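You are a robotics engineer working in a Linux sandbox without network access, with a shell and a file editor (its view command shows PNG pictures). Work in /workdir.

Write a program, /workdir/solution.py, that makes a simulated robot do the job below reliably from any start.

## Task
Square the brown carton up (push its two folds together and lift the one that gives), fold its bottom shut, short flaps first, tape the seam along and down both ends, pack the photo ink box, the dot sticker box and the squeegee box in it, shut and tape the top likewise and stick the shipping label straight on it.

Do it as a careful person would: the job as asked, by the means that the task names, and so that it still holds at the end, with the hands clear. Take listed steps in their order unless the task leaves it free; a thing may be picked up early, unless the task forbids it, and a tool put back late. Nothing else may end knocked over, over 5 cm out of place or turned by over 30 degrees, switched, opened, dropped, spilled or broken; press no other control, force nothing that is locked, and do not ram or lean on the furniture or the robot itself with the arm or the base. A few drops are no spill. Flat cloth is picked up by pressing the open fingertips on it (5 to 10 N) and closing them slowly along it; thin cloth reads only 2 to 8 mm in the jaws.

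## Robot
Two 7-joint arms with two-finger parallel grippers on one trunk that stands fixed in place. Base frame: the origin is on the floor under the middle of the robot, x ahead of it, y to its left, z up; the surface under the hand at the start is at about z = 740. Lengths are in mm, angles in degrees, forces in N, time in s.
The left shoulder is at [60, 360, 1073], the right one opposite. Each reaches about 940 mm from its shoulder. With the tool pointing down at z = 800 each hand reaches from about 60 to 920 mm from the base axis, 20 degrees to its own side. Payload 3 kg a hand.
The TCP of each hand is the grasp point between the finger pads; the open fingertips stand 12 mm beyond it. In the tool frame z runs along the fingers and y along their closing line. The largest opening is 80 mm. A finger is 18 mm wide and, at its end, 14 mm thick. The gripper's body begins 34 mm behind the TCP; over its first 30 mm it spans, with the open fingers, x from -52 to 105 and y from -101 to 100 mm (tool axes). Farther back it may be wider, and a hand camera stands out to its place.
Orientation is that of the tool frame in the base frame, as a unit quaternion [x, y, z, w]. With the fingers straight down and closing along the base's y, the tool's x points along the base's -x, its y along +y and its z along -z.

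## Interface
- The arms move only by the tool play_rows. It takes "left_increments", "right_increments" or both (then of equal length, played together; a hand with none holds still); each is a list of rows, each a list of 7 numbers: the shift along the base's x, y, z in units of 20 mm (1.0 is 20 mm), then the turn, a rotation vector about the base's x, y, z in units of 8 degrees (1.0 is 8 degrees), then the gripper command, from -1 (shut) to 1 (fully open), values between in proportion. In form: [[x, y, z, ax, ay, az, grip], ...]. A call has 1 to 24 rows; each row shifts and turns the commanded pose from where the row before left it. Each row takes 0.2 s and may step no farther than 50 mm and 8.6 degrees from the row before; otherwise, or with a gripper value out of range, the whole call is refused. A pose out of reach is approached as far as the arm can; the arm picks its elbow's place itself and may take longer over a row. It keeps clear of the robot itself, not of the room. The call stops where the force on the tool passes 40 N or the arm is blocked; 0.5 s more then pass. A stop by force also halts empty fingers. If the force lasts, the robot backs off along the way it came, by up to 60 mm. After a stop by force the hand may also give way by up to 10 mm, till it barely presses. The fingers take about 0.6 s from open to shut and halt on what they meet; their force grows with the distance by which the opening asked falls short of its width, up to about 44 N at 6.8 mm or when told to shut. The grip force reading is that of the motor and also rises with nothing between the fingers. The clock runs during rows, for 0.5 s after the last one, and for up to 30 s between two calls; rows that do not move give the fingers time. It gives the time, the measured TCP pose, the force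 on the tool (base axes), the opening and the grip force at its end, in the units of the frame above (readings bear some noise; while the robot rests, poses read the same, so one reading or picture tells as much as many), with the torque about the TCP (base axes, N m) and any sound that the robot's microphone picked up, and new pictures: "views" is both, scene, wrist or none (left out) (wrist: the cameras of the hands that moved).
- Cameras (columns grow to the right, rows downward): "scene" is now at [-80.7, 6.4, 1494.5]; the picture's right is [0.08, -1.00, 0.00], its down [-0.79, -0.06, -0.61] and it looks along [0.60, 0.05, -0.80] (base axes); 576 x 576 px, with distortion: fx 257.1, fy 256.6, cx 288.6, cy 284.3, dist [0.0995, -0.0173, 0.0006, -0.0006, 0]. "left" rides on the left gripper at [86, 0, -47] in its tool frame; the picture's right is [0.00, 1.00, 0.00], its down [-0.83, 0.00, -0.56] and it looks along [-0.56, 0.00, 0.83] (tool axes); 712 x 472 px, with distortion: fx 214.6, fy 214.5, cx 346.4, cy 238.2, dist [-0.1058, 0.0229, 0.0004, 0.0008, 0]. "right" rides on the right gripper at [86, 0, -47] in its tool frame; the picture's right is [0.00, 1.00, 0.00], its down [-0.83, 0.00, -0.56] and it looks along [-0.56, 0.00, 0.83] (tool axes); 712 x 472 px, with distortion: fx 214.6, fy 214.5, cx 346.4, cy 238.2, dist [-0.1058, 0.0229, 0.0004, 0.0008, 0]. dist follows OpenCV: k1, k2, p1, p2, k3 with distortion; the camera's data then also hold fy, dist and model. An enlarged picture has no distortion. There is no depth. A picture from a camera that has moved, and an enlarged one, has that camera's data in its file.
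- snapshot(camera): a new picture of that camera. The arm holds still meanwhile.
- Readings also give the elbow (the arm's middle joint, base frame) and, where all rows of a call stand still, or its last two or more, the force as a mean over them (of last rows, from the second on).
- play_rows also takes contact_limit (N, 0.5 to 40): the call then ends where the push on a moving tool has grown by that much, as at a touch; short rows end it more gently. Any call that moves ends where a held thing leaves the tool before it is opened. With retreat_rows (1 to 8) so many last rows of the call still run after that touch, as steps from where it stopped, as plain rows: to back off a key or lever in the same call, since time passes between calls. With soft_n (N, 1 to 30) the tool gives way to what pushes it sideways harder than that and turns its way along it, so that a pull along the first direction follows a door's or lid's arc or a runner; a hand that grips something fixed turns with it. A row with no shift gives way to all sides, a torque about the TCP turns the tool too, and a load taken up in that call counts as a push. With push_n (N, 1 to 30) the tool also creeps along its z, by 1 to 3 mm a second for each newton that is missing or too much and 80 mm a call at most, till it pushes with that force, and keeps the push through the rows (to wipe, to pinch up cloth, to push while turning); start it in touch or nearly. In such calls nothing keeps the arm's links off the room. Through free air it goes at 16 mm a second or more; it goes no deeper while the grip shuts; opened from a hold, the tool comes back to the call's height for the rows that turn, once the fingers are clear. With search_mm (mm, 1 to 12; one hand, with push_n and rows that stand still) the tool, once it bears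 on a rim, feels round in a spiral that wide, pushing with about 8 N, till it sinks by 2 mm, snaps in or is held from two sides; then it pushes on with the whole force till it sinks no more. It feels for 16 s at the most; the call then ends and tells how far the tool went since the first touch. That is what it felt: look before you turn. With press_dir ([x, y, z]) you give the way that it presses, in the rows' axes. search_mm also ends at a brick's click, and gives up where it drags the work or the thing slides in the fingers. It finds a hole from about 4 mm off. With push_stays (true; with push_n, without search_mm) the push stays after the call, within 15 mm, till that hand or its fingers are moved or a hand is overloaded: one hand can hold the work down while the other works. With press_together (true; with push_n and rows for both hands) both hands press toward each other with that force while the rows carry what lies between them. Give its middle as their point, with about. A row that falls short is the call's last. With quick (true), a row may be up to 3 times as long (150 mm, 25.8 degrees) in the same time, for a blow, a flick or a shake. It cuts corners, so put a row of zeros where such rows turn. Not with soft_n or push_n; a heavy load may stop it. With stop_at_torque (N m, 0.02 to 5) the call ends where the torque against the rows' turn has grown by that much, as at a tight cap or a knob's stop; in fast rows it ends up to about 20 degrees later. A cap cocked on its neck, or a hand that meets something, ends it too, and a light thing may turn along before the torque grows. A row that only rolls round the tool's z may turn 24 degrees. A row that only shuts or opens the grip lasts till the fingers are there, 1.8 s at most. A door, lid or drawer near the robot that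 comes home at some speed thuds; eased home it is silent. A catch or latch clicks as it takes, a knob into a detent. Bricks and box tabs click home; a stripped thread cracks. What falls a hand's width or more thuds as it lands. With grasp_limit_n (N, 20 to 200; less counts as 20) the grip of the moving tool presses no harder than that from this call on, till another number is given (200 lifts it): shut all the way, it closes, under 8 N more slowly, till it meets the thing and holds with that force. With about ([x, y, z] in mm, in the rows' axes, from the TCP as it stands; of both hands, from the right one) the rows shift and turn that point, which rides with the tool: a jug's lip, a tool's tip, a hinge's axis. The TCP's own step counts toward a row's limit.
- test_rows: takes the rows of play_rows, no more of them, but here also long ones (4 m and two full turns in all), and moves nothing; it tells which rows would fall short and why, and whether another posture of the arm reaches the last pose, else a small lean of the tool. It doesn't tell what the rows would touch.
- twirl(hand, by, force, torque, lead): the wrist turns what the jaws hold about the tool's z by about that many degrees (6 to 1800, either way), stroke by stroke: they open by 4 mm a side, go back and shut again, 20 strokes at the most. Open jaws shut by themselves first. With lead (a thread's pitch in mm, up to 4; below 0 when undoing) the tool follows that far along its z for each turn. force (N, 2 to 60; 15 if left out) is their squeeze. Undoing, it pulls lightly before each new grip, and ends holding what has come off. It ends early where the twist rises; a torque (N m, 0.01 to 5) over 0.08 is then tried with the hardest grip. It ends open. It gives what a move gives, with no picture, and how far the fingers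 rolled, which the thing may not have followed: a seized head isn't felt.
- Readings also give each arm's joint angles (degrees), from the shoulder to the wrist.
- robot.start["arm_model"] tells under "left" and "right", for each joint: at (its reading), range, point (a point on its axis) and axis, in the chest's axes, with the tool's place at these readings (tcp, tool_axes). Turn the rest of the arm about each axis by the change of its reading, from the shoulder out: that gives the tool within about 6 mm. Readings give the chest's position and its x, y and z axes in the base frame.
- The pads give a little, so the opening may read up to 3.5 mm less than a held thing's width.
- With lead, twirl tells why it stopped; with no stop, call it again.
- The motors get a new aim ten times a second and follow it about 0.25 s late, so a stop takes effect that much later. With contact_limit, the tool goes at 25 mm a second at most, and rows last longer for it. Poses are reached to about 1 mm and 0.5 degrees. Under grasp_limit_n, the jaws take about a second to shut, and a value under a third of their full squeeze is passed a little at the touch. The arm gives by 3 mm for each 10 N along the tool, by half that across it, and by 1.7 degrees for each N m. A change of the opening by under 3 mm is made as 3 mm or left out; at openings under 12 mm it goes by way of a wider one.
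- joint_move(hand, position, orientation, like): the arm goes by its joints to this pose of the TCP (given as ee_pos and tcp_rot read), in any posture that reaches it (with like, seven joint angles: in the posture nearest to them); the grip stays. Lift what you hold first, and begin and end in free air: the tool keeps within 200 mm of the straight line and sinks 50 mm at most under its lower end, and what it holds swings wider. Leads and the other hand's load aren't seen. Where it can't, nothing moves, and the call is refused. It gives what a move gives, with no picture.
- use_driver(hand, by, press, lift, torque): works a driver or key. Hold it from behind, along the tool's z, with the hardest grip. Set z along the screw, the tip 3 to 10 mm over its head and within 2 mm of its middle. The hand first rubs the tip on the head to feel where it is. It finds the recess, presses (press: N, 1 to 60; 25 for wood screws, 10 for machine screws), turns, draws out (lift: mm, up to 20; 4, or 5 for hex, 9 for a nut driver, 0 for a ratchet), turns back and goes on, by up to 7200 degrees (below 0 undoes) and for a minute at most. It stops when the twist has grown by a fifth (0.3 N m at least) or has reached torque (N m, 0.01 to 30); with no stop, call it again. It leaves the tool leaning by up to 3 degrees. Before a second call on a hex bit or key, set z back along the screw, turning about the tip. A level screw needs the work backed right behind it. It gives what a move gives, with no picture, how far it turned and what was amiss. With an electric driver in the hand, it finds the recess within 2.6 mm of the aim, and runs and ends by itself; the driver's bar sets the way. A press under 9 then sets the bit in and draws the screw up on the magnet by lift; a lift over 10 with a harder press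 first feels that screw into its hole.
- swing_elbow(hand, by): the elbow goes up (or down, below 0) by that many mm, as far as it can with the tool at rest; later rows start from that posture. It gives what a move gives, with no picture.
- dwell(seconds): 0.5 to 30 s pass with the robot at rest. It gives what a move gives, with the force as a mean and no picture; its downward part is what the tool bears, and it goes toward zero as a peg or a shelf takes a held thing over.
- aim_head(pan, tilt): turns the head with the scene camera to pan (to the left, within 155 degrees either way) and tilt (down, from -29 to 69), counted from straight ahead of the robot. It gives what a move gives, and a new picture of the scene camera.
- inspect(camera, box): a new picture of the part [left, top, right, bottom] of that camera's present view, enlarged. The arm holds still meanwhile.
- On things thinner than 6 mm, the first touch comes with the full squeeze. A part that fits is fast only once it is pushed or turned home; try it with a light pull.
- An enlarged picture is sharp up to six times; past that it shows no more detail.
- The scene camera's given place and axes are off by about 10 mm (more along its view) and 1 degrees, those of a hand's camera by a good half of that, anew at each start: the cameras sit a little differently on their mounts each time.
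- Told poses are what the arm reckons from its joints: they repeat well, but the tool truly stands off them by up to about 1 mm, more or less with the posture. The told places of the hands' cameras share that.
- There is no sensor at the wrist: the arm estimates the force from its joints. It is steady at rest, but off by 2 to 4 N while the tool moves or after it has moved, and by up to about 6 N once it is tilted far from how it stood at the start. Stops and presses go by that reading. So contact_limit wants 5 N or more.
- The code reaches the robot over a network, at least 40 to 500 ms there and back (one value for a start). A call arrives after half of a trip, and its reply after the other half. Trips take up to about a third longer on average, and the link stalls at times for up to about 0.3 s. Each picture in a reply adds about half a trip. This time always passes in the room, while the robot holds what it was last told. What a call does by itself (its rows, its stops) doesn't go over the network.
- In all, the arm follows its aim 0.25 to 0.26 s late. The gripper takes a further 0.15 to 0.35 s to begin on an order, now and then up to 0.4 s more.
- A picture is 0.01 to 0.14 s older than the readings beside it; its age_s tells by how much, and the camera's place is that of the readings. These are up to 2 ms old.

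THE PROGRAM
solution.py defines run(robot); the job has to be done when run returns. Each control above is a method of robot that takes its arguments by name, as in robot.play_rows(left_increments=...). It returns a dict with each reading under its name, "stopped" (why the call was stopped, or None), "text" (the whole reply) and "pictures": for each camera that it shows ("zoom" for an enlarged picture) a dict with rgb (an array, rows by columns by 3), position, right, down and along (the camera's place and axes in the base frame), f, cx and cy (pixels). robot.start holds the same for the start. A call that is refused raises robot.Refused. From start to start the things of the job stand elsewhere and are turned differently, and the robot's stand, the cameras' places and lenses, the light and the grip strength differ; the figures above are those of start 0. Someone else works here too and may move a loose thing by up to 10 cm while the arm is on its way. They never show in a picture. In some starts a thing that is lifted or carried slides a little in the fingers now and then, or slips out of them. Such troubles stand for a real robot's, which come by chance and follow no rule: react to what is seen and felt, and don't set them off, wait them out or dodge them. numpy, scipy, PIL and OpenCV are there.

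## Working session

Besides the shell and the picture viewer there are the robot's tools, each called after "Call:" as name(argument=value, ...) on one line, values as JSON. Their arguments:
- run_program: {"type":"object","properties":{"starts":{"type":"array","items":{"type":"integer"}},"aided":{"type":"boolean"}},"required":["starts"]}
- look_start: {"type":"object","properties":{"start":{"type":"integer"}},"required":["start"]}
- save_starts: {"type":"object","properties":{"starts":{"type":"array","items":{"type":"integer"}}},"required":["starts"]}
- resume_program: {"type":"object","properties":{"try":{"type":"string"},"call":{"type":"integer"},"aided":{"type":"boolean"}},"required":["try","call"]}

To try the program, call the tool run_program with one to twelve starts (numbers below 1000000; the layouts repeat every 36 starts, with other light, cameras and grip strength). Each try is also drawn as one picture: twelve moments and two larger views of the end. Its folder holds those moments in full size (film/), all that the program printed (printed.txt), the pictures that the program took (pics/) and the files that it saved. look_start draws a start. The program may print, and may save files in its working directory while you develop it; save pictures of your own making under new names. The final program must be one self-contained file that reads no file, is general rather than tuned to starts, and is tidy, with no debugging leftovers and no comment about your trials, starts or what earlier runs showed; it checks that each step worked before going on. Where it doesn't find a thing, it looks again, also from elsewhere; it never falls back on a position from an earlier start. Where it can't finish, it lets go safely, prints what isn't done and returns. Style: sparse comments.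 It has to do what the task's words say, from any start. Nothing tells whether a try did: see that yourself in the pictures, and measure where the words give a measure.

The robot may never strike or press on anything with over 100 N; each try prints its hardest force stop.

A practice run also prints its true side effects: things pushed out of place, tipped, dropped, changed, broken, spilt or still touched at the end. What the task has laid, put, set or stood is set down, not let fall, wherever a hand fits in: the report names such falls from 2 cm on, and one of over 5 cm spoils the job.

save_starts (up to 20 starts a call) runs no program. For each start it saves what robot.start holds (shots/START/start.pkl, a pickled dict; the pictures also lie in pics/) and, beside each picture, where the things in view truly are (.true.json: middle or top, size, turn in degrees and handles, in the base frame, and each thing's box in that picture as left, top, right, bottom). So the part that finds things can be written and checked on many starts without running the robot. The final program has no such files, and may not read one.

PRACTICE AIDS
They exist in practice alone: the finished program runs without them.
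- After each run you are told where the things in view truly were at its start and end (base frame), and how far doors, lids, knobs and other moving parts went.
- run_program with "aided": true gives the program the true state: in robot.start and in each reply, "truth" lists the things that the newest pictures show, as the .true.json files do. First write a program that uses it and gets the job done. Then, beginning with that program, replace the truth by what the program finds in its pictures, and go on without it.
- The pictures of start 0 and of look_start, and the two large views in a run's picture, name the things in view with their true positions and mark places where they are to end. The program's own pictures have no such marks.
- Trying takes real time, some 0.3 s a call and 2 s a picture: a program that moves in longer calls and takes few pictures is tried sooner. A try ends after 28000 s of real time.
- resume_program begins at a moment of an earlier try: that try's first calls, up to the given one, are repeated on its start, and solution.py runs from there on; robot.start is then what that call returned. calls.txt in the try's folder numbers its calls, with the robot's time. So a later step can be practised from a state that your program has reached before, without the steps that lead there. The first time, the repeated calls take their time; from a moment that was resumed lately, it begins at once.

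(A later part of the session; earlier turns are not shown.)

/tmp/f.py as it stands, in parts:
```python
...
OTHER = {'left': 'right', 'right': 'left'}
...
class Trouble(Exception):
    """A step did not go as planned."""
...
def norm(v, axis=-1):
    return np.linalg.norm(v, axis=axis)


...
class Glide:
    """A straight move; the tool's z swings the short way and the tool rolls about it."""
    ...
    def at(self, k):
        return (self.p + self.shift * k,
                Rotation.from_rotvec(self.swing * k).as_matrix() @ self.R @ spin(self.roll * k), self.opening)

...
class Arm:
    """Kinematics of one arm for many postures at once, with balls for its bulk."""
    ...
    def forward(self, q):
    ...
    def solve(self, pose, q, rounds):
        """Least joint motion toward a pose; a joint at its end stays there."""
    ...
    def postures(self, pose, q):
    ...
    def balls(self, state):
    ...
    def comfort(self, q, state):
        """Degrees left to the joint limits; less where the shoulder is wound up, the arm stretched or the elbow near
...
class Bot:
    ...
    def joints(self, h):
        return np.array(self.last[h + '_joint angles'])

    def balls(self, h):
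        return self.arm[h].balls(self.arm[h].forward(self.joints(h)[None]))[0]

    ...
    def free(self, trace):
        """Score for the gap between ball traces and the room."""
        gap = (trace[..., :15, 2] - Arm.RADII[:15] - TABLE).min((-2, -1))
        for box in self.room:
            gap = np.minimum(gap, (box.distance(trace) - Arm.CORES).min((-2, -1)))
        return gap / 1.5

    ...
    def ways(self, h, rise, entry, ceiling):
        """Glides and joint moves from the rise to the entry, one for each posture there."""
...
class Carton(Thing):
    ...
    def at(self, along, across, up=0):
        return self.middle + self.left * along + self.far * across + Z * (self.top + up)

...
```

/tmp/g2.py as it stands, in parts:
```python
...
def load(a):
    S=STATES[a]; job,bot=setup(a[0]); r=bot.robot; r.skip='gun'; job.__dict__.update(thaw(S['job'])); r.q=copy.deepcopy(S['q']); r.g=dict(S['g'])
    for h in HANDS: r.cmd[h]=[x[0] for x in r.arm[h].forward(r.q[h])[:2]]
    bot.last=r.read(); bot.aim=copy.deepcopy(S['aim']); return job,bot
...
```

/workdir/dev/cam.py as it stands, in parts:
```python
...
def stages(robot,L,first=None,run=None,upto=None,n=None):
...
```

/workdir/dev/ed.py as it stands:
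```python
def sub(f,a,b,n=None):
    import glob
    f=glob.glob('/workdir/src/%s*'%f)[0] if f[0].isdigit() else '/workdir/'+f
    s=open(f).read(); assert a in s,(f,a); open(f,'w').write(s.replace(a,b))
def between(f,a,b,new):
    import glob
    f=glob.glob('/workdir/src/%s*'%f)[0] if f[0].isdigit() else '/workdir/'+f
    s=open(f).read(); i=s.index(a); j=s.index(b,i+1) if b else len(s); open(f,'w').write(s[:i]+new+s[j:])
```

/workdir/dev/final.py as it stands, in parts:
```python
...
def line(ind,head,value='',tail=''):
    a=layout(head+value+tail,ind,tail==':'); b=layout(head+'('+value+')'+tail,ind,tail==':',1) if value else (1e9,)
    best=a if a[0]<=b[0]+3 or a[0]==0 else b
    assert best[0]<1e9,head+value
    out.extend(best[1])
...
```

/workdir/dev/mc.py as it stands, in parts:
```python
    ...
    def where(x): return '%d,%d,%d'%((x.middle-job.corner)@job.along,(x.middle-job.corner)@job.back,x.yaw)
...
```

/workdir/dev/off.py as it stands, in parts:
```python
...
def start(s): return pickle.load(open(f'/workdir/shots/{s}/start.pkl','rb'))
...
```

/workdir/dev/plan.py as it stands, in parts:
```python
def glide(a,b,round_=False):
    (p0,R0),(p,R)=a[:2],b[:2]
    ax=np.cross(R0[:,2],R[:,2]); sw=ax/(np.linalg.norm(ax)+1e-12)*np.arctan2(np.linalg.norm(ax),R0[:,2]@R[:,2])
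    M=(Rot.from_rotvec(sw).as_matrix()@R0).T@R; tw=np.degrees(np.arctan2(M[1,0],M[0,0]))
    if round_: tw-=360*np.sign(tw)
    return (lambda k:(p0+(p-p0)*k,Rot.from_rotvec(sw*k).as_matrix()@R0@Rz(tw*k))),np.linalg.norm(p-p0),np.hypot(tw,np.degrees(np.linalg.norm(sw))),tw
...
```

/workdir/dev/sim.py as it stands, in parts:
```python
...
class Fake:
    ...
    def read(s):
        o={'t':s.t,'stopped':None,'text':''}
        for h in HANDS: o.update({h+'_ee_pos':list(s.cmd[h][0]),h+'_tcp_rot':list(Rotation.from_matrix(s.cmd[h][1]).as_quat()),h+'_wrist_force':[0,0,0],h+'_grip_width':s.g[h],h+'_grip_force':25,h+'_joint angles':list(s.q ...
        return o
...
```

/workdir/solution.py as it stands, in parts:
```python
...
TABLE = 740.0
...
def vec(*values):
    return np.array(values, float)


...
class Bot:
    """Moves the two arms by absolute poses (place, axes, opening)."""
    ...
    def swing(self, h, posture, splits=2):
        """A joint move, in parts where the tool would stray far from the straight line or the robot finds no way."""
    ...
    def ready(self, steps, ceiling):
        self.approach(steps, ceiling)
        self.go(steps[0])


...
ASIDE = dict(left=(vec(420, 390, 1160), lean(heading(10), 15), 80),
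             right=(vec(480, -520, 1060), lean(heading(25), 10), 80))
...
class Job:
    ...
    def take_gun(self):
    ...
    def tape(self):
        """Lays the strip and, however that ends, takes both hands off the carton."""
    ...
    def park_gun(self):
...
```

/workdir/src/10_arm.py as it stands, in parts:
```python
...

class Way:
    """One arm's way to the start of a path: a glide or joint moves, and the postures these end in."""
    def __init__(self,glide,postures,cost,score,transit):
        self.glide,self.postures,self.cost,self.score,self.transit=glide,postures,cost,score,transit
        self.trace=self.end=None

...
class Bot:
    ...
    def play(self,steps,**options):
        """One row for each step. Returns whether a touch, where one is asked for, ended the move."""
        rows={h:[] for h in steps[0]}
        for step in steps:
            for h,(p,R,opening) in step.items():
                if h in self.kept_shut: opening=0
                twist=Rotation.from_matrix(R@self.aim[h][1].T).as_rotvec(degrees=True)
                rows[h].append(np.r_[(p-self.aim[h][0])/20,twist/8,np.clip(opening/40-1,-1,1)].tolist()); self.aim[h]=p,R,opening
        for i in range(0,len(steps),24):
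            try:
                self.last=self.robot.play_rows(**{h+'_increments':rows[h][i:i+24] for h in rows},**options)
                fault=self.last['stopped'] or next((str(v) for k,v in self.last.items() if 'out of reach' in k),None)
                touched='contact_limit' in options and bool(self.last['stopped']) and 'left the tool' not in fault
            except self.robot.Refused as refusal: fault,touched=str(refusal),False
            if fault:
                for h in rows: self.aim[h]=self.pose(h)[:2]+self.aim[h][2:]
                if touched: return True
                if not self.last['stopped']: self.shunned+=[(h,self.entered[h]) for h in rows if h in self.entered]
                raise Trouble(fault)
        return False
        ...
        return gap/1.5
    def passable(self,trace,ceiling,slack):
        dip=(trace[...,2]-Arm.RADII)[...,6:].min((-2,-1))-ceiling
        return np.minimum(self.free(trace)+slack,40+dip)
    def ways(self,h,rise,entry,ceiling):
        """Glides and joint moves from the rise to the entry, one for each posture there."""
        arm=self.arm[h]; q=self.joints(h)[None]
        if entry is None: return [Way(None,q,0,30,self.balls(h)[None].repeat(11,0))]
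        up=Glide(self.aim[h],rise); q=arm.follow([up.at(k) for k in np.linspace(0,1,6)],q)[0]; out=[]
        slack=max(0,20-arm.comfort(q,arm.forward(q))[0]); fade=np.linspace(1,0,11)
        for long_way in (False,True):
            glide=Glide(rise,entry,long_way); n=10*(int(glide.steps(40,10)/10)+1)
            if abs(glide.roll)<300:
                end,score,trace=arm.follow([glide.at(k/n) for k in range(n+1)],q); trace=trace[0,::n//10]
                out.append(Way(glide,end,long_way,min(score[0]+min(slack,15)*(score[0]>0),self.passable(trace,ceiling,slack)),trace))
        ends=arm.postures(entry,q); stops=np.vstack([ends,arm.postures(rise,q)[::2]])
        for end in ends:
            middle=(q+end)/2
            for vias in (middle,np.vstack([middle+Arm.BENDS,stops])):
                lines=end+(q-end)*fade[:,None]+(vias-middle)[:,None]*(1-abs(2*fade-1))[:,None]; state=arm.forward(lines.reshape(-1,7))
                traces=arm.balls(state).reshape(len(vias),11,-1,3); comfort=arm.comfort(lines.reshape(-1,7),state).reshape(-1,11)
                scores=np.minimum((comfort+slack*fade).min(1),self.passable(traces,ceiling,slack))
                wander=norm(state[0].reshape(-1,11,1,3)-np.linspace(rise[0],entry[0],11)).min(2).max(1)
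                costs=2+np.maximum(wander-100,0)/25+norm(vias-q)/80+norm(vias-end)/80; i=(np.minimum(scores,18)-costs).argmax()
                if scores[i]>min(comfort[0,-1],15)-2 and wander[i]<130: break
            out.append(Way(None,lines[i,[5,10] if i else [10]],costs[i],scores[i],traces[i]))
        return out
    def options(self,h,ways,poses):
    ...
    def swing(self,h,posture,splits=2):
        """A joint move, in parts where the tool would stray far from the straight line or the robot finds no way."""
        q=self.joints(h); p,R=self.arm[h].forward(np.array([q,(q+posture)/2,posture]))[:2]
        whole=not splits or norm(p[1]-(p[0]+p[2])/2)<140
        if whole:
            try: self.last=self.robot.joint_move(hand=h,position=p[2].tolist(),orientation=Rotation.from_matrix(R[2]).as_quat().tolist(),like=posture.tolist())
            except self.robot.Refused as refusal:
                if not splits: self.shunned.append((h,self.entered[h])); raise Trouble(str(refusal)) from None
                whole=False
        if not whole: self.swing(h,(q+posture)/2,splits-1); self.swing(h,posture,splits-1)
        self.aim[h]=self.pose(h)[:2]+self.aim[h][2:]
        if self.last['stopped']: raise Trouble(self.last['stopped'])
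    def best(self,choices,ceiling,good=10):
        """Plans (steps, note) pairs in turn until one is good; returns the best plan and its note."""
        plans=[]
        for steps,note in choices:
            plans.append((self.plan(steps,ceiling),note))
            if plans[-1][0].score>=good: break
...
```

```bash
cd /workdir && export OMP_NUM_THREADS=1 OPENBLAS_NUM_THREADS=1 && grep -n "\.load\|passable" src/* | cut -c1-150; cat > /tmp/e.py <<'EOF'
exec(open('/workdir/dev/ed.py').read())
between('10','    def passable(self,trace,ceiling,slack):','    def ways(','''    def loaded(self,h): return self.arm[h].load is not Arm.EMPTY
    def passable(self,h,trace,ceiling,slack):
        """Score for a way through free air. A load keeps well off the ceiling and the other arm."""
        dips=(trace[...,2]-Arm.RADII).min(-2)-ceiling; score=np.minimum(self.free(trace)+slack,40+dips[...,6:].min(-1))
        if not self.loaded(h): return score
        gaps=norm(trace[...,-2:,None,:]-self.balls(OTHER[h])[:-2])-Arm.RADII[-2:,None]-Arm.RADII[:-2]
        return np.min([score,22+dips[...,-2:].min(-1),(gaps.min((-3,-2,-1))-40)/2],0)
    def steered(self,h,q,ends,glide,ceiling,slack):
        """Ways of short joint moves that keep the tool on a glide while the arm changes to each of these postures."""
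        arm=self.arm[h]; tries=[]
        for span in ((0,20),(8,20),(13,20),(0,12),(0,7)):
            lines=[q.repeat(len(ends),0)]; traces=[arm.balls(arm.forward(lines[0]))]; scores=np.full(len(ends),30.0)
            for k in range(1,21):
                now,miss,state=arm.solve(glide.at(np.interp(k,span,(0,1))),lines[-1]+(ends-lines[-1])/(21-k),3)
                scores=np.min([scores,arm.comfort(now,state)+slack*(1-k/20),np.where(miss>10,-50,99),50-abs(now-lines[-1]).max(1)],0)
                lines.append(now); traces.append(arm.balls(state))
            traces=np.stack(traces,1); scores=np.minimum(scores,self.passable(h,traces,ceiling,slack))
            tries.append([Way(None,stages(line),1+norm(line[-1]-q[0])/80,score,trace[::2]) for line,score,trace in zip(np.stack(lines,1),scores,traces)])
        return [max(ways,key=lambda way:min(way.score,20)) for ways in zip(*tries)]
''')
sub('10','''class Way:''','''def stages(line):
    """Postures along a line of them, with no joint turning by much more than 30 degrees from one to the next."""
    travel=abs(np.diff(line,axis=0)).max(1).cumsum(); marks=np.linspace(0,travel[-1],int(travel[-1]/30)+2)[1:-1]
    return line[np.unique(np.r_[np.searchsorted(travel,marks)+1,len(line)-1])]

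class Way:''')
sub('10','self.passable(trace,ceiling,slack)),trace))','self.passable(h,trace,ceiling,slack)),trace))')
sub('10','self.passable(traces,ceiling,slack))\n                wander','self.passable(h,traces,ceiling,slack))\n                wander')
sub('10','''        for end in ends:
            middle=''','''        if self.loaded(h) and len(ends): out+=self.steered(h,q,ends,Glide(rise,entry),ceiling,slack)
        for end in ends:
            middle=''')
sub('10','''            out.append(Way(None,lines[i,[5,10] if i else [10]],costs[i],scores[i],traces[i]))
''','''            postures=stages(lines[i]) if self.loaded(h) else lines[i,[5,10] if i else [10]]
            out.append(Way(None,postures,costs[i]+6*self.loaded(h),scores[i],traces[i]))
''')
sub('10','''        if self.last['stopped']: raise Trouble(self.last['stopped'])
''','''        if self.last['stopped']: raise Trouble(self.last['stopped'])
        if self.loaded(h) and abs(self.joints(h)-posture).max()>35: self.shun(h); raise Trouble('the arm took another posture')
    def shun(self,*hands):
        """Later plans avoid the postures that these hands last set out for."""
        self.shunned+=[(h,self.entered[h]) for h in hands if h in self.entered]
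''')
sub('10','''self.shunned.append((h,self.entered[h])); raise''','''self.shun(h); raise''')
sub('10','''self.shunned+=[(h,self.entered[h]) for h in rows if h in self.entered]
                raise''','''self.shun(*rows)
                raise''')
EOF
python3 /tmp/e.py && time python3 /tmp/g2.py | sed 's/ q\[[^]]*\]//'
```

```text
src/10_arm.py:12:        self.load=Arm.EMPTY
src/10_arm.py:47:        C+=[p+R@vec(0,y,-70) for y in (-75,-25,25,75)]+[p+R@vec(90,0,-68),p+R@vec(-35,0,-68),p+R@vec(0,28,-12),p+R@vec(0,-28,-12)]+[p
src/10_arm.py:141:        lowest=np.r_[hand_points(pose)[:,2],pose[0][2]+self.arm[h].load@pose[1][2]-Arm.RADII[-2:]].min()
src/10_arm.py:150:    def passable(self,trace,ceiling,slack):
src/10_arm.py:163:                out.append(Way(glide,end,long_way,min(score[0]+min(slack,15)*(score[0]>0),self.passable(trace,ceiling,slack)),trace)
src/10_arm.py:170:                scores=np.minimum((comfort+slack*fade).min(1),self.passable(traces,ceiling,slack))
src/20_things.py:45:        return [('dark',body.corners())]+Label(self.middle-back*25.8+Z*LABEL_HEIGHT,self.yaw).parts()*self.loaded
src/50_tape.py:34:        self.bot.arm['right'].load=(np.array([Gun.ROLL,Gun.ROLLER])-grip[0])@grip[1] if grip else Arm.EMPTY
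src/70_label.py:31:        feeder.loaded=False; bot.kept_shut={'left'}; bot.go(label_steps(k,side)[0],step=30,swing=6); self.look(k)
src/70_label.py:48:            if self.blocks['label feeder'].loaded: self.peel()
0 inv [20] | tape s[14] m17 j7 gap118 back102 top367 ->[-90, 75, 107, 130, -92, 37, -150] | park s[16] m18 j4 gap96 back155 top372
0 upr [20] | tape s[17] m21 j4 gap129 back102 top321 ->[-92, 59, 94, 132, -97, 15, -140] | park s[20] m22 j4 gap96 back153 top298
1 inv [20] | tape s[9] m12 j5 gap115 back79 top367 ->[-111, 77, 110, 139, -84, 35, -158] | park s[15] m15 j5 gap100 back152 top372
1 upr [20] | tape s[12] m14 j5 gap130 back79 top320 ->[-112, 74, 100, 142, -94, 25, -153] | park s[17] m15 j5 gap99 back152 top298
2 inv [20] | tape s[9] m12 j5 gap115 back79 top367 ->[-111, 77, 110, 139, -84, 35, -158] | park s[15] m15 j5 gap100 back152 top372
2 upr [20] | tape s[11] m11 j7 gap126 back61 top320 ->[-115, 75, 100, 144, -94, 26, -154] | park s[17] m13 j5 gap92 back137 top298
3 inv [20] | tape s[19] m22 j6 gap119 back123 top367 ->[-68, 70, 101, 116, -91, 33, -151] | park s[14] m15 j5 gap102 back154 top372
3 upr [20] | tape s[19] m25 j5 gap129 back123 top322 ->[-68, 62, 88, 118, -96, 19, -143] | park s[14] m15 j5 gap101 back150 top299
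4 inv [15] | tape s[13] m15 j6 gap116 back102 top367 ->[-87, 79, 106, 124, -90, 39, -157] | park s[4] m4 j0
4 upr [15] | tape s[16] m19 j6 gap128 back102 top321 ->[-89, 70, 94, 126, -94, 23, -152] | park s[4] m4 j0
5 inv [20] | tape s[13] m14 j7 gap114 back90 top367 ->[-101, 73, 107, 132, -85, 32, -156] | park s[16] m17 j4 gap92 back154 top372
5 upr [20] | tape s[15] m20 j7 gap127 back90 top320 ->[-101, 67, 96, 135, -94, 20, -150] | park s[20] m20 j4 gap92 back154 top298
6 inv [18, 20] | tape s[18] m25 j5 gap124 back88 top367 ->[-68, 63, 93, 107, -73, 25, -167] | park s[16] m18 j4 gap114 back109 top372
6 upr [18, 20] | tape s[16] m16 j5 gap128 back88 top322 ->[-66, 73, 89, 108, -87, 25, -163] | park s[19] m19 j5 gap111 back109 top298
7 inv [20] | tape s[14] m17 j7 gap118 back102 top367 ->[-90, 75, 107, 130, -92, 37, -150] | park s[16] m18 j4 gap96 back155 top372
7 upr [20] | tape s[17] m21 j4 gap129 back102 top321 ->[-92, 59, 94, 132, -97, 15, -140] | park s[20] m22 j4 gap96 back153 top298
8 inv [20] | tape s[12] m14 j7 gap108 back72 top367 ->[-104, 74, 108, 134, -84, 33, -156] | park s[16] m16 j4 gap87 back138 top372
8 upr [20] | tape s[15] m20 j7 gap127 back90 top320 ->[-101, 67, 96, 135, -94, 20, -150] | park s[20] m20 j4 gap92 back154 top298
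9 inv [10, 20] | tape s[17] m22 j4 gap130 back53 top367 ->[-69, 72, 98, 107, -81, 33, -166] | park s[16] m17 j5 gap121 back74 top372
9 upr [10, 20] | tape s[16] m17 j4 gap136 back53 top322 ->[-73, 75, 92, 113, -91, 27, -160] | park s[17] m17 j4 gap117 back74 top298
10 inv [20] | tape s[17] m19 j6 gap118 back112 top367 ->[-78, 75, 104, 121, -91, 36, -153] | park s[14] m14 j5 gap98 back155 top372
10 upr [19] | tape s[19] m22 j6 gap129 back112 top321 ->[-79, 66, 92, 123, -97, 21, -146] | park s[14] m14 j5 gap97 back152 top298
11 inv [19, 20] | tape s[12] m13 j7 gap127 back90 top367 ->[-101, 72, 107, 134, -85, 32, -155] | park s[16] m16 j4 gap111 back149 top372
11 upr [19, 20] | tape s[12] m17 j7 gap129 back54 top320 ->[-107, 72, 98, 139, -94, 24, -152] | park s[19] m18 j5 gap96 back123 top298
12 inv [19, 20] | tape s[14] m17 j6 gap125 back94 top367 ->[-89, 67, 101, 122, -79, 28, -162] | park s[16] m17 j4 gap111 back127 top372
12 upr [19, 20] | tape s[13] m16 j6 gap135 back94 top321 ->[-88, 70, 93, 124, -91, 23, -156] | park s[19] m20 j5 gap110 back127 top298
13 inv [20] | tape s[13] m14 j8 gap114 back90 top367 ->[-101, 73, 107, 132, -84, 32, -156] | park s[16] m17 j4 gap92 back154 top372
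13 upr [20] | tape s[15] m20 j6 gap127 back90 top320 ->[-101, 67, 96, 135, -94, 20, -150] | park s[20] m21 j4 gap92 back154 top298
14 inv [20, 20] | tape s[18] m20 j5 gap118 back106 top367 ->[-77, 74, 101, 115, -86, 34, -161] | park s[13] m13 j5 gap102 back142 top372
14 upr [20, 20] | tape s[16] m17 j5 gap129 back105 top321 ->[-77, 66, 89, 117, -88, 20, -157] | park s[13] m13 j4 gap103 back142 top298
15 inv [20] | tape s[14] m17 j7 gap118 back102 top367 ->[-90, 75, 107, 130, -92, 37, -150] | park s[16] m18 j4 gap96 back155 top372
15 upr [20] | tape s[17] m21 j4 gap129 back102 top321 ->[-92, 59, 94, 132, -97, 15, -140] | park s[20] m22 j4 gap96 back153 top298
16 inv [20] | tape s[17] m20 j8 gap115 back64 top367 ->[74, -55, -71, 138, -79, 18, -149] | park s[16] m29 j8 gap94 back120 top387
16 upr [20] | tape s[17] m21 j4 gap123 back83 top321 ->[-95, 63, 95, 133, -97, 18, -143] | park s[20] m22 j4 gap87 back140 top298
17 inv [20] | tape s[14] m17 j7 gap118 back102 top367 ->[-90, 75, 107, 130, -92, 37, -150] | park s[16] m18 j4 gap96 back155 top372
17 upr [20] | tape s[17] m21 j4 gap129 back102 top321 ->[-92, 59, 94, 132, -97, 15, -140] | park s[20] m22 j4 gap96 back153 top298
18 inv [20] | tape s[17] m19 j6 gap118 back112 top367 ->[-78, 75, 104, 121, -91, 36, -153] | park s[14] m14 j5 gap98 back155 top372
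18 upr [19] | tape s[19] m22 j6 gap129 back112 top321 ->[-79, 66, 92, 123, -97, 21, -146] | park s[14] m14 j5 gap97 back152 top298
19 inv [20] | tape s[17] m19 j6 gap118 back112 top367 ->[-78, 75, 104, 121, -91, 36, -153] | park s[14] m14 j5 gap98 back155 top372
19 upr [19] | tape s[19] m22 j6 gap129 back112 top321 ->[-79, 66, 92, 123, -97, 21, -146] | park s[14] m14 j5 gap97 back152 top298
20 inv [15, 20] | tape s[13] m18 j5 gap136 back62 top367 ->[-88, 72, 103, 123, -84, 32, -159] | park s[16] m16 j4 gap121 back83 top372
20 upr [15, 20] | tape s[14] m18 j5 gap142 back61 top321 ->[-92, 72, 95, 128, -94, 24, -153] | park s[20] m20 j5 gap121 back83 top298
21 inv [19, 20] | tape s[10] m12 j6 gap119 back65 top367 ->[-92, 82, 107, 126, -89, 40, -159] | park s[16] m17 j5 gap100 back120 top372
21 upr [17, 17] | tape s[12] m13 j5 gap131 back65 top321 ->[-95, 59, 91, 129, -85, 13, -155] | park s[19] m19 j5 gap100 back118 top298
22 inv [20] | tape s[11] m19 j8 gap102 back35 top367 ->[67, -70, -71, 139, -80, 28, -158] | park s[15] m24 j7 gap80 back103 top384
22 upr [20] | tape s[13] m17 j7 gap118 back54 top320 ->[-108, 71, 99, 139, -95, 24, -151] | park s[19] m18 j4 gap80 back123 top298
23 inv [19, 20] | tape s[14] m17 j5 gap124 back95 top367 ->[-89, 67, 101, 122, -79, 28, -162] | park s[16] m16 j4 gap111 back127 top372
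23 upr [19, 20] | tape s[13] m16 j6 gap135 back94 top321 ->[-88, 70, 93, 124, -91, 22, -156] | park s[19] m19 j5 gap110 back127 top298
24 inv [15, 20] | tape s[17] m19 j5 gap122 back79 top367 ->[-79, 76, 102, 115, -85, 35, -163] | park s[16] m19 j5 gap111 back101 top372
24 upr [15, 17] | tape s[12] m13 j5 gap134 back79 top321 ->[-80, 68, 90, 118, -86, 20, -159] | park s[18] m19 j4 gap112 back101 top298
25 inv [19, 20] | tape s[14] m17 j5 gap124 back95 top367 ->[-89, 67, 101, 122, -79, 28, -162] | park s[16] m17 j4 gap111 back127 top372
25 upr [19, 20] | tape s[13] m16 j6 gap135 back94 top321 ->[-88, 70, 93, 124, -91, 23, -156] | park s[19] m20 j5 gap110 back127 top298
26 inv [19, 20] | tape s[9] m11 j6 gap123 back106 top367 ->[-93, 82, 108, 127, -90, 41, -159] | park s[16] m16 j4 gap110 back153 top372
26 upr [17, 17] | tape s[12] m13 j5 gap135 back106 top321 ->[-97, 59, 92, 130, -85, 13, -155] | park s[19] m19 j5 gap108 back153 top298
27 inv [15] | tape s[13] m15 j6 gap116 back102 top367 ->[-87, 79, 106, 124, -90, 38, -157] | park s[4] m4 j0
27 upr [15] | tape s[16] m19 j6 gap128 back102 top321 ->[-89, 70, 94, 126, -94, 23, -152] | park s[4] m4 j0
28 inv [19, 20] | tape s[15] m17 j6 gap125 back94 top367 ->[-89, 67, 101, 122, -79, 28, -162] | park s[16] m17 j4 gap111 back127 top372
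28 upr [17, 17] | tape s[12] m13 j6 gap132 back80 top321 ->[-91, 71, 94, 126, -92, 24, -155] | park s[19] m20 j5 gap104 back127 top298
29 inv [15] | tape s[8] m16 j6 gap112 back84 top367 ->[-95, 62, 102, 127, -77, 23, -159] | park s[4] m4 j0
29 upr [15] | tape s[16] m19 j6 gap128 back102 top321 ->[-89, 70, 94, 126, -94, 23, -152] | park s[4] m4 j0
30 inv [19, 20] | tape s[9] m11 j6 gap123 back106 top367 ->[-93, 82, 107, 127, -90, 41, -159] | park s[16] m16 j4 gap110 back153 top372
30 upr [17, 17] | tape s[12] m13 j6 gap136 back106 top321 ->[-96, 59, 92, 130, -85, 13, -155] | park s[19] m19 j5 gap108 back153 top298
31 inv [19, 20] | tape s[15] m17 j6 gap125 back94 top367 ->[-89, 67, 101, 122, -79, 28, -162] | park s[16] m17 j4 gap111 back127 top372
31 upr [19, 20] | tape s[13] m16 j6 gap135 back94 top321 ->[-88, 70, 93, 124, -91, 23, -156] | park s[19] m20 j5 gap110 back127 top298
32 inv [19, 20] | tape s[9] m11 j6 gap123 back107 top367 ->[-93, 82, 108, 127, -90, 41, -159] | park s[16] m16 j4 gap110 back153 top372
32 upr [17, 17] | tape s[12] m13 j6 gap135 back106 top321 ->[-96, 59, 92, 130, -85, 13, -155] | park s[19] m19 j5 gap108 back153 top298
33 inv [19, 20] | tape s[9] m11 j6 gap123 back106 top367 ->[-93, 82, 108, 127, -90, 41, -159] | park s[16] m16 j4 gap110 back153 top372
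33 upr [17, 17] | tape s[12] m13 j6 gap136 back106 top321 ->[-97, 59, 92, 130, -85, 13, -155] | park s[19] m19 j5 gap108 back153 top298
34 inv [19, 20] | tape s[15] m17 j5 gap124 back95 top367 ->[-89, 67, 101, 122, -79, 28, -162] | park s[16] m17 j4 gap111 back127 top372
34 upr [19, 20] | tape s[13] m16 j6 gap135 back94 top321 ->[-88, 70, 93, 124, -91, 23, -156] | park s[19] m20 j5 gap110 back127 top298
35 inv [20] | tape s[16] m18 j6 gap118 back113 top367 ->[-79, 75, 106, 127, -96, 39, -145] | park s[16] m19 j5 gap98 back152 top372
35 upr [20] | tape s[17] m23 j6 gap130 back113 top321 ->[-78, 31, 81, 124, -99, -6, -120] | park s[20] m21 j4 gap99 back152 top298
real	2m59.238s
user	5m47.635s
sys	0m2.132s
```

```bash
cd /workdir && export OMP_NUM_THREADS=1 OPENBLAS_NUM_THREADS=1 && cat > /tmp/g6.py <<'EOF'
LIB2=1
exec(open('/tmp/g2.py').read())
def seq(a):
    job,bot=load(a); r=bot.robot; job.take_gun(); out=[('left',rr(bot.joints('left'),1),0),('right',rr(bot.joints('right'),1),0)]; jm=r.joint_move
    def j(hand,position,orientation,like):
        if abs(r.q['right'][0]-out[-1][1]).max()>1: out.append(('right',rr(r.q['right'][0],1),0))
        out.append((hand,rr(like,1),1)); return jm(hand,position,orientation,like)
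    r.joint_move=j; job.tape(); out.append(('left',rr(bot.joints('left'),1),0)); out.append(('right',rr(bot.joints('right'),1),0)); job.park_gun()
    return rr(pickle.load(open('/workdir/shots/%d/start.pkl'%a[0],'rb'))['left_ee_pos']),out
from multiprocessing import Pool
S=Pool(2).map(seq,[(6,'upright'),(35,'inverted'),(22,'inverted'),(13,'inverted')])
src=''.join(open(f).read() for f in sorted(glob.glob('/workdir/src/*.py')))
open('/workdir/solution.py','w').write(src+'\nSEQ=%r\n'%S+'''
def run(robot):
    bot=Bot(robot); seq=min(SEQ,key=lambda s:norm(vec(*s[0])-robot.start['left_ee_pos']))[1]; bot.ready([ASIDE],TABLE+210); bot.entered={}
    for h,q,small in seq:
        q=vec(*q); t=bot.last['t']; was=bot.joints(h)
        try: bot.swing(h,q,0 if small else 2)
        except Trouble as e: print('TROUBLE',e)
        print(h[0],small,'step %.0f off %.1f t %.1f'%(abs(q-was).max(),abs(bot.joints(h)-q).max(),bot.last['t']-t),end='; ')
''')
EOF
python3 /tmp/g6.py
```

```text
(no output)
```

Call:
run_program(starts=[6,35,22,13])

```text
start 6: the program ran to its end; ended at 27 s after 16 calls; force stops 0; side effects: none; picture: runs/097_start6/film.png
truly, at the start (base frame, mm): brown carton middle [604.0, -95.0, 742.0], turned -44.0 degrees; photo ink box middle [432.0, 16.0, 761.0], turned 93.0 degrees; brown carton inside top [573.0, -127.0, 819.0], turned -44.0 degrees; dot sticker box middle [552.0, 124.0, 759.0], turned 172.0 degrees; squeegee box middle [866.0, 18.0, 752.0], turned -105.0 degrees; shipping label middle [649.0, 204.0, 815.0], turned -60.0 degrees; label feeder middle [671.0, 217.0, 777.0], turned -60.0 degrees; brown carton back bottom flap middle [650.0, -263.0, 751.0], turned to 0.0 degrees (shut 90.0, open 0.0); brown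 carton front bottom flap middle [542.0, -159.0, 742.0], turned to -0.0 degrees (shut 90.0, open 0.0); brown carton back wall middle [712.0, -200.0, 751.0], turned to 178.0 degrees (shut 90.0, open 0.0); brown carton left bottom flap middle [523.0, -135.0, 748.0], turned to 0.0 degrees (shut 90.0, open 0.0); brown carton left wall middle [583.0, -74.0, 748.0], turned to 2.0 degrees (shut 90.0, open 0.0); brown carton back top flap middle [774.0, -136.0, 751.0], turned to 0.0 degrees (shut 90.0, open 0.0); door lever middle [715.0, 660.0, 1021.0], turned to -0.0 degrees (shut 0.0, open 40.0); brown carton left top flap middle [642.0, -13.0, 748.0], turned to 0.0 degrees (shut 90.0, open 0.0); brown carton front top flap middle [666.0, -31.0, 742.0], turned to -0.0 degrees (shut 90.0, open 0.0)
truly, at the end (base frame, mm): brown carton middle [604.0, -95.0, 742.0], turned -44.0 degrees; photo ink box middle [432.0, 16.0, 761.0], turned 93.0 degrees; brown carton inside top [573.0, -127.0, 819.0], turned -44.0 degrees; dot sticker box middle [552.0, 124.0, 759.0], turned 172.0 degrees; squeegee box middle [866.0, 18.0, 752.0], turned -105.0 degrees; shipping label middle [649.0, 204.0, 815.0], turned -60.0 degrees; brown carton left top flap middle [642.0, -13.0, 748.0], turned to 0.0 degrees (shut 90.0, open 0.0); label feeder middle [671.0, 217.0, 777.0], turned -60.0 degrees; brown carton front top flap middle [666.0, -31.0, 742.0], turned to -0.0 degrees (shut 90.0, open 0.0); brown carton left wall middle [583.0, -74.0, 748.0], turned to 2.0 degrees (shut 90.0, open 0.0); brown carton left bottom flap middle [523.0, -135.0, 748.0], turned to 0.0 degrees (shut 90.0, open 0.0); brown carton back top flap middle [774.0, -136.0, 751.0], turned to 0.0 degrees (shut 90.0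, open 0.0); brown carton front bottom flap middle [542.0, -159.0, 742.0], turned to -0.0 degrees (shut 90.0, open 0.0); brown carton back wall middle [712.0, -200.0, 751.0], turned to 178.0 degrees (shut 90.0, open 0.0); red tape gun middle [980.0, -304.0, 769.0], turned 50.0 degrees; brown carton right bottom flap middle [674.0, -281.0, 744.0], turned to -0.0 degrees (shut 90.0, open 0.0)
truly, parts that move: brown carton back bottom flap turns from 90 (shut) to 0 (open) degrees: 0 at the start, 0 to 0 on the way, 0 at the end; brown carton front bottom flap turns from 90 (shut) to 0 (open) degrees: -0 at the start, -0 to -0 on the way, -0 at the end; brown carton back wall turns from 90 (shut) to 0 (open) degrees: 178 at the start, 178 to 178 on the way, 178 at the end; brown carton left bottom flap turns from 90 (shut) to 0 (open) degrees: 0 at the start, 0 to 0 on the way, 0 at the end; brown carton left wall turns from 90 (shut) to 0 (open) degrees: 2 at the start, 2 to 2 on the way, 2 at the end; brown carton back top flap turns from 90 (shut) to 0 (open) degrees: 0 at the start, 0 to 0 on the way, 0 at the end; door lever turns from 0 (shut) to 40 (open) degrees: -0 at the start, -0 to -0 on the way, -0 at the end; brown carton left top flap turns from 90 (shut) to 0 (open) degrees: 0 at the start, 0 to 0 on the way, 0 at the end
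l 0 step 122 off 0.7 t 4.2; r 0 step 59 off 0.2 t 2.5; r 1 step 28 off 0.2 t 1.4; r 1 step 26 off 0.9 t 1.6; r 1 step 27 off 0.5 t 1.4; r 1 step 28 off 1.3 t 1.4; r 1 step 22 off 3.2 t 1.2; l 0 step 30 off 0.8 t 1.5; r 0 step 31 off 4.7 t 1.6; r 1 step 29 off 2.6 t 1.5; r 1 step 23 off 1.4 t 1.4; r 1 step 19 off 1.4 t 1.2; r 1 step 26 off 1.0 t 1.5; r 1 step 23 off 0.5 t 1.4;

start 35: the program ran to its end; ended at 29 s after 17 calls; force stops 0; side effects: none; picture: runs/097_start35/film.png
truly, at the start (base frame, mm): brown carton middle [577.0, -63.0, 742.0], turned -22.0 degrees; photo ink box middle [331.0, 43.0, 761.0], turned -90.0 degrees; brown carton inside top [560.0, -104.0, 818.0], turned -22.0 degrees; dot sticker box middle [476.0, 154.0, 759.0], turned 85.0 degrees; squeegee box middle [658.0, 134.0, 752.0], turned -54.0 degrees; shipping label middle [545.0, 268.0, 815.0], turned -45.0 degrees; label feeder middle [563.0, 287.0, 777.0], turned -45.0 degrees; brown carton back bottom flap middle [682.0, -202.0, 751.0], turned to 0.0 degrees (shut 90.0, open 0.0); brown carton back wall middle [715.0, -120.0, 751.0], turned to 178.0 degrees (shut 90.0, open 0.0); brown carton front bottom flap middle [543.0, -145.0, 742.0], turned to 0.0 degrees (shut 90.0, open 0.0); brown carton left bottom flap middle [517.0, -130.0, 748.0], turned to 0.0 degrees (shut 90.0, open 0.0); brown carton back top flap middle [749.0, -38.0, 751.0], turned to 0.0 degrees (shut 90.0, open 0.0); brown carton left wall middle [549.0, -51.0, 748.0], turned to 2.0 degrees (shut 90.0, open 0.0); brown carton left top flap middle [582.0, 27.0, 748.0], turned to 0.0 degrees (shut 90.0, open 0.0); red tape gun middle [874.0, -268.0, 769.0], turned 50.0 degrees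; brown carton front top flap middle [611.0, 19.0, 742.0], turned to 0.0 degrees (shut 90.0, open 0.0)
truly, at the end (base frame, mm): brown carton middle [577.0, -63.0, 742.0], turned -22.0 degrees; photo ink box middle [331.0, 43.0, 761.0], turned -90.0 degrees; brown carton inside top [560.0, -104.0, 818.0], turned -22.0 degrees; dot sticker box middle [476.0, 154.0, 759.0], turned 85.0 degrees; squeegee box middle [658.0, 134.0, 752.0], turned -54.0 degrees; shipping label middle [545.0, 268.0, 815.0], turned -45.0 degrees; brown carton left top flap middle [582.0, 27.0, 748.0], turned to 0.0 degrees (shut 90.0, open 0.0); red tape gun middle [874.0, -268.0, 769.0], turned 50.0 degrees; brown carton front top flap middle [611.0, 19.0, 742.0], turned to 0.0 degrees (shut 90.0, open 0.0); label feeder middle [563.0, 287.0, 777.0], turned -45.0 degrees; grey pressure roller middle [984.0, -425.0, 765.0], turned 45.0 degrees; brown carton left wall middle [549.0, -51.0, 748.0], turned to 2.0 degrees (shut 90.0, open 0.0); brown carton right bottom flap middle [711.0, -210.0, 744.0], turned to -0.0 degrees (shut 90.0, open 0.0); brown carton back bottom flap middle [682.0, -202.0, 751.0], turned to 0.0 degrees (shut 90.0, open 0.0); roller cradle middle [1008.0, -449.0, 753.0], turned 45.0 degrees; red drive roller middle [1037.0, -465.0, 765.0], turned 45.0 degrees
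truly, parts that move: brown carton back bottom flap turns from 90 (shut) to 0 (open) degrees: 0 at the start, 0 to 0 on the way, 0 at the end; brown carton back wall turns from 90 (shut) to 0 (open) degrees: 178 at the start, 178 to 178 on the way, 178 at the end; brown carton front bottom flap turns from 90 (shut) to 0 (open) degrees: 0 at the start, 0 to 0 on the way, 0 at the end; brown carton left bottom flap turns from 90 (shut) to 0 (open) degrees: 0 at the start, 0 to 0 on the way, 0 at the end; brown carton back top flap turns from 90 (shut) to 0 (open) degrees: 0 at the start, 0 to 0 on the way, 0 at the end; brown carton left wall turns from 90 (shut) to 0 (open) degrees: 2 at the start, 2 to 2 on the way, 2 at the end; brown carton left top flap turns from 90 (shut) to 0 (open) degrees: 0 at the start, 0 to 0 on the way, 0 at the end; brown carton front top flap turns from 90 (shut) to 0 (open) degrees: 0 at the start, 0 to 0 on the way, 0 at the end
l 0 step 94 off 0.7 t 3.4; r 0 step 48 off 0.4 t 2.2; r 1 step 29 off 1.1 t 1.5; r 1 step 36 off 0.9 t 1.8; r 1 step 25 off 2.6 t 1.4; r 1 step 28 off 1.9 t 1.5; r 1 step 30 off 0.6 t 1.5; r 1 step 25 off 3.1 t 1.3; l 0 step 36 off 0.1 t 1.6; r 0 step 22 off 3.2 t 1.3; r 1 step 25 off 1.2 t 1.4; r 1 step 27 off 0.5 t 1.4; r 1 step 27 off 1.3 t 1.4; r 1 step 20 off 3.5 t 1.4; r 1 step 21 off 0.3 t 1.4;

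start 22: the program ran to its end; ended at 38 s after 21 calls; force stops 0; side effects: none; picture: runs/097_start22/film.png
truly, at the start (base frame, mm): brown carton middle [577.0, -193.0, 742.0], turned -13.0 degrees; photo ink box middle [391.0, -97.0, 761.0], turned 136.0 degrees; brown carton inside top [567.0, -237.0, 818.0], turned -13.0 degrees; dot sticker box middle [446.0, -31.0, 759.0], turned -55.0 degrees; squeegee box middle [671.0, 3.0, 752.0], turned -31.0 degrees; shipping label middle [515.0, 55.0, 815.0], turned -49.0 degrees; label feeder middle [534.0, 72.0, 777.0], turned -49.0 degrees; brown carton left bottom flap middle [528.0, -269.0, 748.0], turned to 0.0 degrees (shut 90.0, open 0.0); brown carton front bottom flap middle [556.0, -280.0, 742.0], turned to 0.0 degrees (shut 90.0, open 0.0); brown carton left wall middle [548.0, -186.0, 748.0], turned to 2.0 degrees (shut 90.0, open 0.0); brown carton left top flap middle [567.0, -104.0, 748.0], turned to 0.0 degrees (shut 90.0, open 0.0); light switch rocker middle [872.0, 236.0, 1193.0], turned to 7.0 degrees (shut -7.0, open 7.0); brown carton front top flap middle [598.0, -107.0, 742.0], turned to 0.0 degrees (shut 90.0, open 0.0); brown carton back bottom flap middle [702.0, -315.0, 751.0], turned to 0.0 degrees (shut 90.0, open 0.0); brown carton back wall middle [723.0, -228.0, 751.0], turned to 178.0 degrees (shut 90.0, open 0.0); carton leaflet middle [924.0, 13.0, 873.0], turned -41.0 degrees
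truly, at the end (base frame, mm): brown carton middle [577.0, -193.0, 742.0], turned -13.0 degrees; photo ink box middle [391.0, -97.0, 761.0], turned 136.0 degrees; brown carton inside top [567.0, -237.0, 818.0], turned -13.0 degrees; dot sticker box middle [446.0, -31.0, 759.0], turned -55.0 degrees; squeegee box middle [671.0, 3.0, 752.0], turned -31.0 degrees; shipping label middle [515.0, 55.0, 815.0], turned -49.0 degrees; brown carton left top flap middle [567.0, -104.0, 748.0], turned to 0.0 degrees (shut 90.0, open 0.0); label feeder middle [534.0, 72.0, 777.0], turned -49.0 degrees; brown carton front top flap middle [598.0, -107.0, 742.0], turned to 0.0 degrees (shut 90.0, open 0.0); brown carton left wall middle [548.0, -186.0, 748.0], turned to 2.0 degrees (shut 90.0, open 0.0); red tape gun middle [874.0, -410.0, 769.0], turned 50.0 degrees; grey pressure roller middle [984.0, -567.0, 765.0], turned 45.0 degrees; brown carton left bottom flap middle [528.0, -269.0, 748.0], turned to 0.0 degrees (shut 90.0, open 0.0); roller cradle middle [1008.0, -590.0, 753.0], turned 45.0 degrees; brown carton back top flap middle [743.0, -142.0, 751.0], turned to 0.0 degrees (shut 90.0, open 0.0); brown carton right bottom flap middle [732.0, -318.0, 744.0], turned to -0.0 degrees (shut 90.0, open 0.0)
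truly, parts that move: brown carton left bottom flap turns from 90 (shut) to 0 (open) degrees: 0 at the start, 0 to 0 on the way, 0 at the end; brown carton front bottom flap turns from 90 (shut) to 0 (open) degrees: 0 at the start, 0 to 0 on the way, 0 at the end; brown carton left wall turns from 90 (shut) to 0 (open) degrees: 2 at the start, 2 to 2 on the way, 2 at the end; brown carton left top flap turns from 90 (shut) to 0 (open) degrees: 0 at the start, 0 to 0 on the way, 0 at the end; light switch rocker turns from -7 (shut) to 7 (open) degrees: 7 at the start, 7 to 7 on the way, 7 at the end; brown carton front top flap turns from 90 (shut) to 0 (open) degrees: 0 at the start, 0 to 0 on the way, 0 at the end; brown carton back bottom flap turns from 90 (shut) to 0 (open) degrees: 0 at the start, 0 to 0 on the way, 0 at the end; brown carton back wall turns from 90 (shut) to 0 (open) degrees: 178 at the start, 178 to 178 on the way, 178 at the end
l 0 step 109 off 0.8 t 3.9; r 0 step 61 off 0.6 t 2.5; r 1 step 19 off 1.8 t 1.3; r 1 step 30 off 2.7 t 1.5; r 1 step 29 off 3.3 t 1.6; r 1 step 26 off 1.3 t 1.4; r 1 step 40 off 3.5 t 1.9; r 1 step 29 off 2.0 t 1.6; r 1 step 31 off 0.5 t 1.5; r 1 step 28 off 2.4 t 1.5; l 0 step 32 off 0.2 t 1.5; r 0 step 30 off 4.7 t 1.6; r 1 step 25 off 2.5 t 1.6; r 1 step 48 off 1.7 t 2.0; r 1 step 26 off 2.5 t 1.4; r 1 step 33 off 2.0 t 1.6; r 1 step 36 off 0.8 t 1.7; r 1 step 22 off 0.9 t 1.4; r 1 step 53 off 1.2 t 2.2;

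start 13: the program ran to its end; ended at 33 s after 18 calls; force stops 0; side effects: none; picture: runs/097_start13/film.png
truly, at the start (base frame, mm): brown carton middle [574.0, -197.0, 742.0], turned -32.0 degrees; photo ink box middle [353.0, -72.0, 761.0], turned -25.0 degrees; brown carton inside top [550.0, -235.0, 818.0], turned -32.0 degrees; dot sticker box middle [478.0, 19.0, 759.0], turned 85.0 degrees; squeegee box middle [673.0, -3.0, 752.0], turned -132.0 degrees; shipping label middle [556.0, 93.0, 815.0], turned -32.0 degrees; label feeder middle [570.0, 115.0, 777.0], turned -32.0 degrees; brown carton front bottom flap middle [527.0, -272.0, 742.0], turned to 0.0 degrees (shut 90.0, open 0.0); brown carton left bottom flap middle [503.0, -253.0, 748.0], turned to 0.0 degrees (shut 90.0, open 0.0); brown carton back bottom flap middle [654.0, -351.0, 751.0], turned to 0.0 degrees (shut 90.0, open 0.0); brown carton left wall middle [548.0, -181.0, 748.0], turned to 2.0 degrees (shut 90.0, open 0.0); brown carton back wall middle [701.0, -276.0, 751.0], turned to 178.0 degrees (shut 90.0, open 0.0); light switch rocker middle [872.0, 236.0, 1193.0], turned to 7.0 degrees (shut -7.0, open 7.0); brown carton left top flap middle [593.0, -109.0, 748.0], turned to 0.0 degrees (shut 90.0, open 0.0); brown carton front top flap middle [621.0, -121.0, 742.0], turned to 0.0 degrees (shut 90.0, open 0.0); brown carton back top flap middle [748.0, -200.0, 751.0], turned to 0.0 degrees (shut 90.0, open 0.0)
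truly, at the end (base frame, mm): brown carton middle [574.0, -197.0, 742.0], turned -32.0 degrees; photo ink box middle [353.0, -72.0, 761.0], turned -25.0 degrees; brown carton inside top [550.0, -235.0, 818.0], turned -32.0 degrees; dot sticker box middle [478.0, 19.0, 759.0], turned 85.0 degrees; squeegee box middle [673.0, -3.0, 752.0], turned -132.0 degrees; shipping label middle [556.0, 93.0, 815.0], turned -32.0 degrees; label feeder middle [570.0, 115.0, 777.0], turned -32.0 degrees; brown carton left top flap middle [593.0, -109.0, 748.0], turned to 0.0 degrees (shut 90.0, open 0.0); red tape gun middle [874.0, -410.0, 769.0], turned 50.0 degrees; brown carton front top flap middle [621.0, -121.0, 742.0], turned to 0.0 degrees (shut 90.0, open 0.0); brown carton left wall middle [548.0, -181.0, 748.0], turned to 2.0 degrees (shut 90.0, open 0.0); grey pressure roller middle [984.0, -567.0, 765.0], turned 45.0 degrees; brown carton right bottom flap middle [682.0, -364.0, 744.0], turned to -0.0 degrees (shut 90.0, open 0.0); roller cradle middle [1008.0, -590.0, 753.0], turned 45.0 degrees; brown carton back bottom flap middle [654.0, -351.0, 751.0], turned to 0.0 degrees (shut 90.0, open 0.0); brown carton left bottom flap middle [503.0, -253.0, 748.0], turned to 0.0 degrees (shut 90.0, open 0.0)
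truly, parts that move: brown carton front bottom flap turns from 90 (shut) to 0 (open) degrees: 0 at the start, 0 to 0 on the way, 0 at the end; brown carton left bottom flap turns from 90 (shut) to 0 (open) degrees: 0 at the start, 0 to 0 on the way, 0 at the end; brown carton back bottom flap turns from 90 (shut) to 0 (open) degrees: 0 at the start, 0 to 0 on the way, 0 at the end; brown carton left wall turns from 90 (shut) to 0 (open) degrees: 2 at the start, 2 to 2 on the way, 2 at the end; brown carton back wall turns from 90 (shut) to 0 (open) degrees: 178 at the start, 178 to 178 on the way, 178 at the end; light switch rocker turns from -7 (shut) to 7 (open) degrees: 7 at the start, 7 to 7 on the way, 7 at the end; brown carton left top flap turns from 90 (shut) to 0 (open) degrees: 0 at the start, 0 to 0 on the way, 0 at the end; brown carton front top flap turns from 90 (shut) to 0 (open) degrees: 0 at the start, 0 to 0 on the way, 0 at the end
l 0 step 110 off 0.4 t 3.9; r 0 step 62 off 1.6 t 2.7; r 1 step 35 off 0.2 t 1.8; r 1 step 27 off 0.9 t 1.6; r 1 step 34 off 1.9 t 1.8; r 1 step 30 off 4.2 t 1.8; r 1 step 24 off 4.8 t 1.5; r 1 step 26 off 3.7 t 1.6; r 1 step 28 off 1.6 t 1.5; r 1 step 25 off 1.4 t 1.5; l 0 step 32 off 0.3 t 1.6; r 0 step 28 off 1.7 t 1.5; r 1 step 33 off 0.4 t 1.7; r 1 step 24 off 0.4 t 1.4; r 1 step 28 off 0.4 t 1.7; r 1 step 24 off 0.6 t 1.4;
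```

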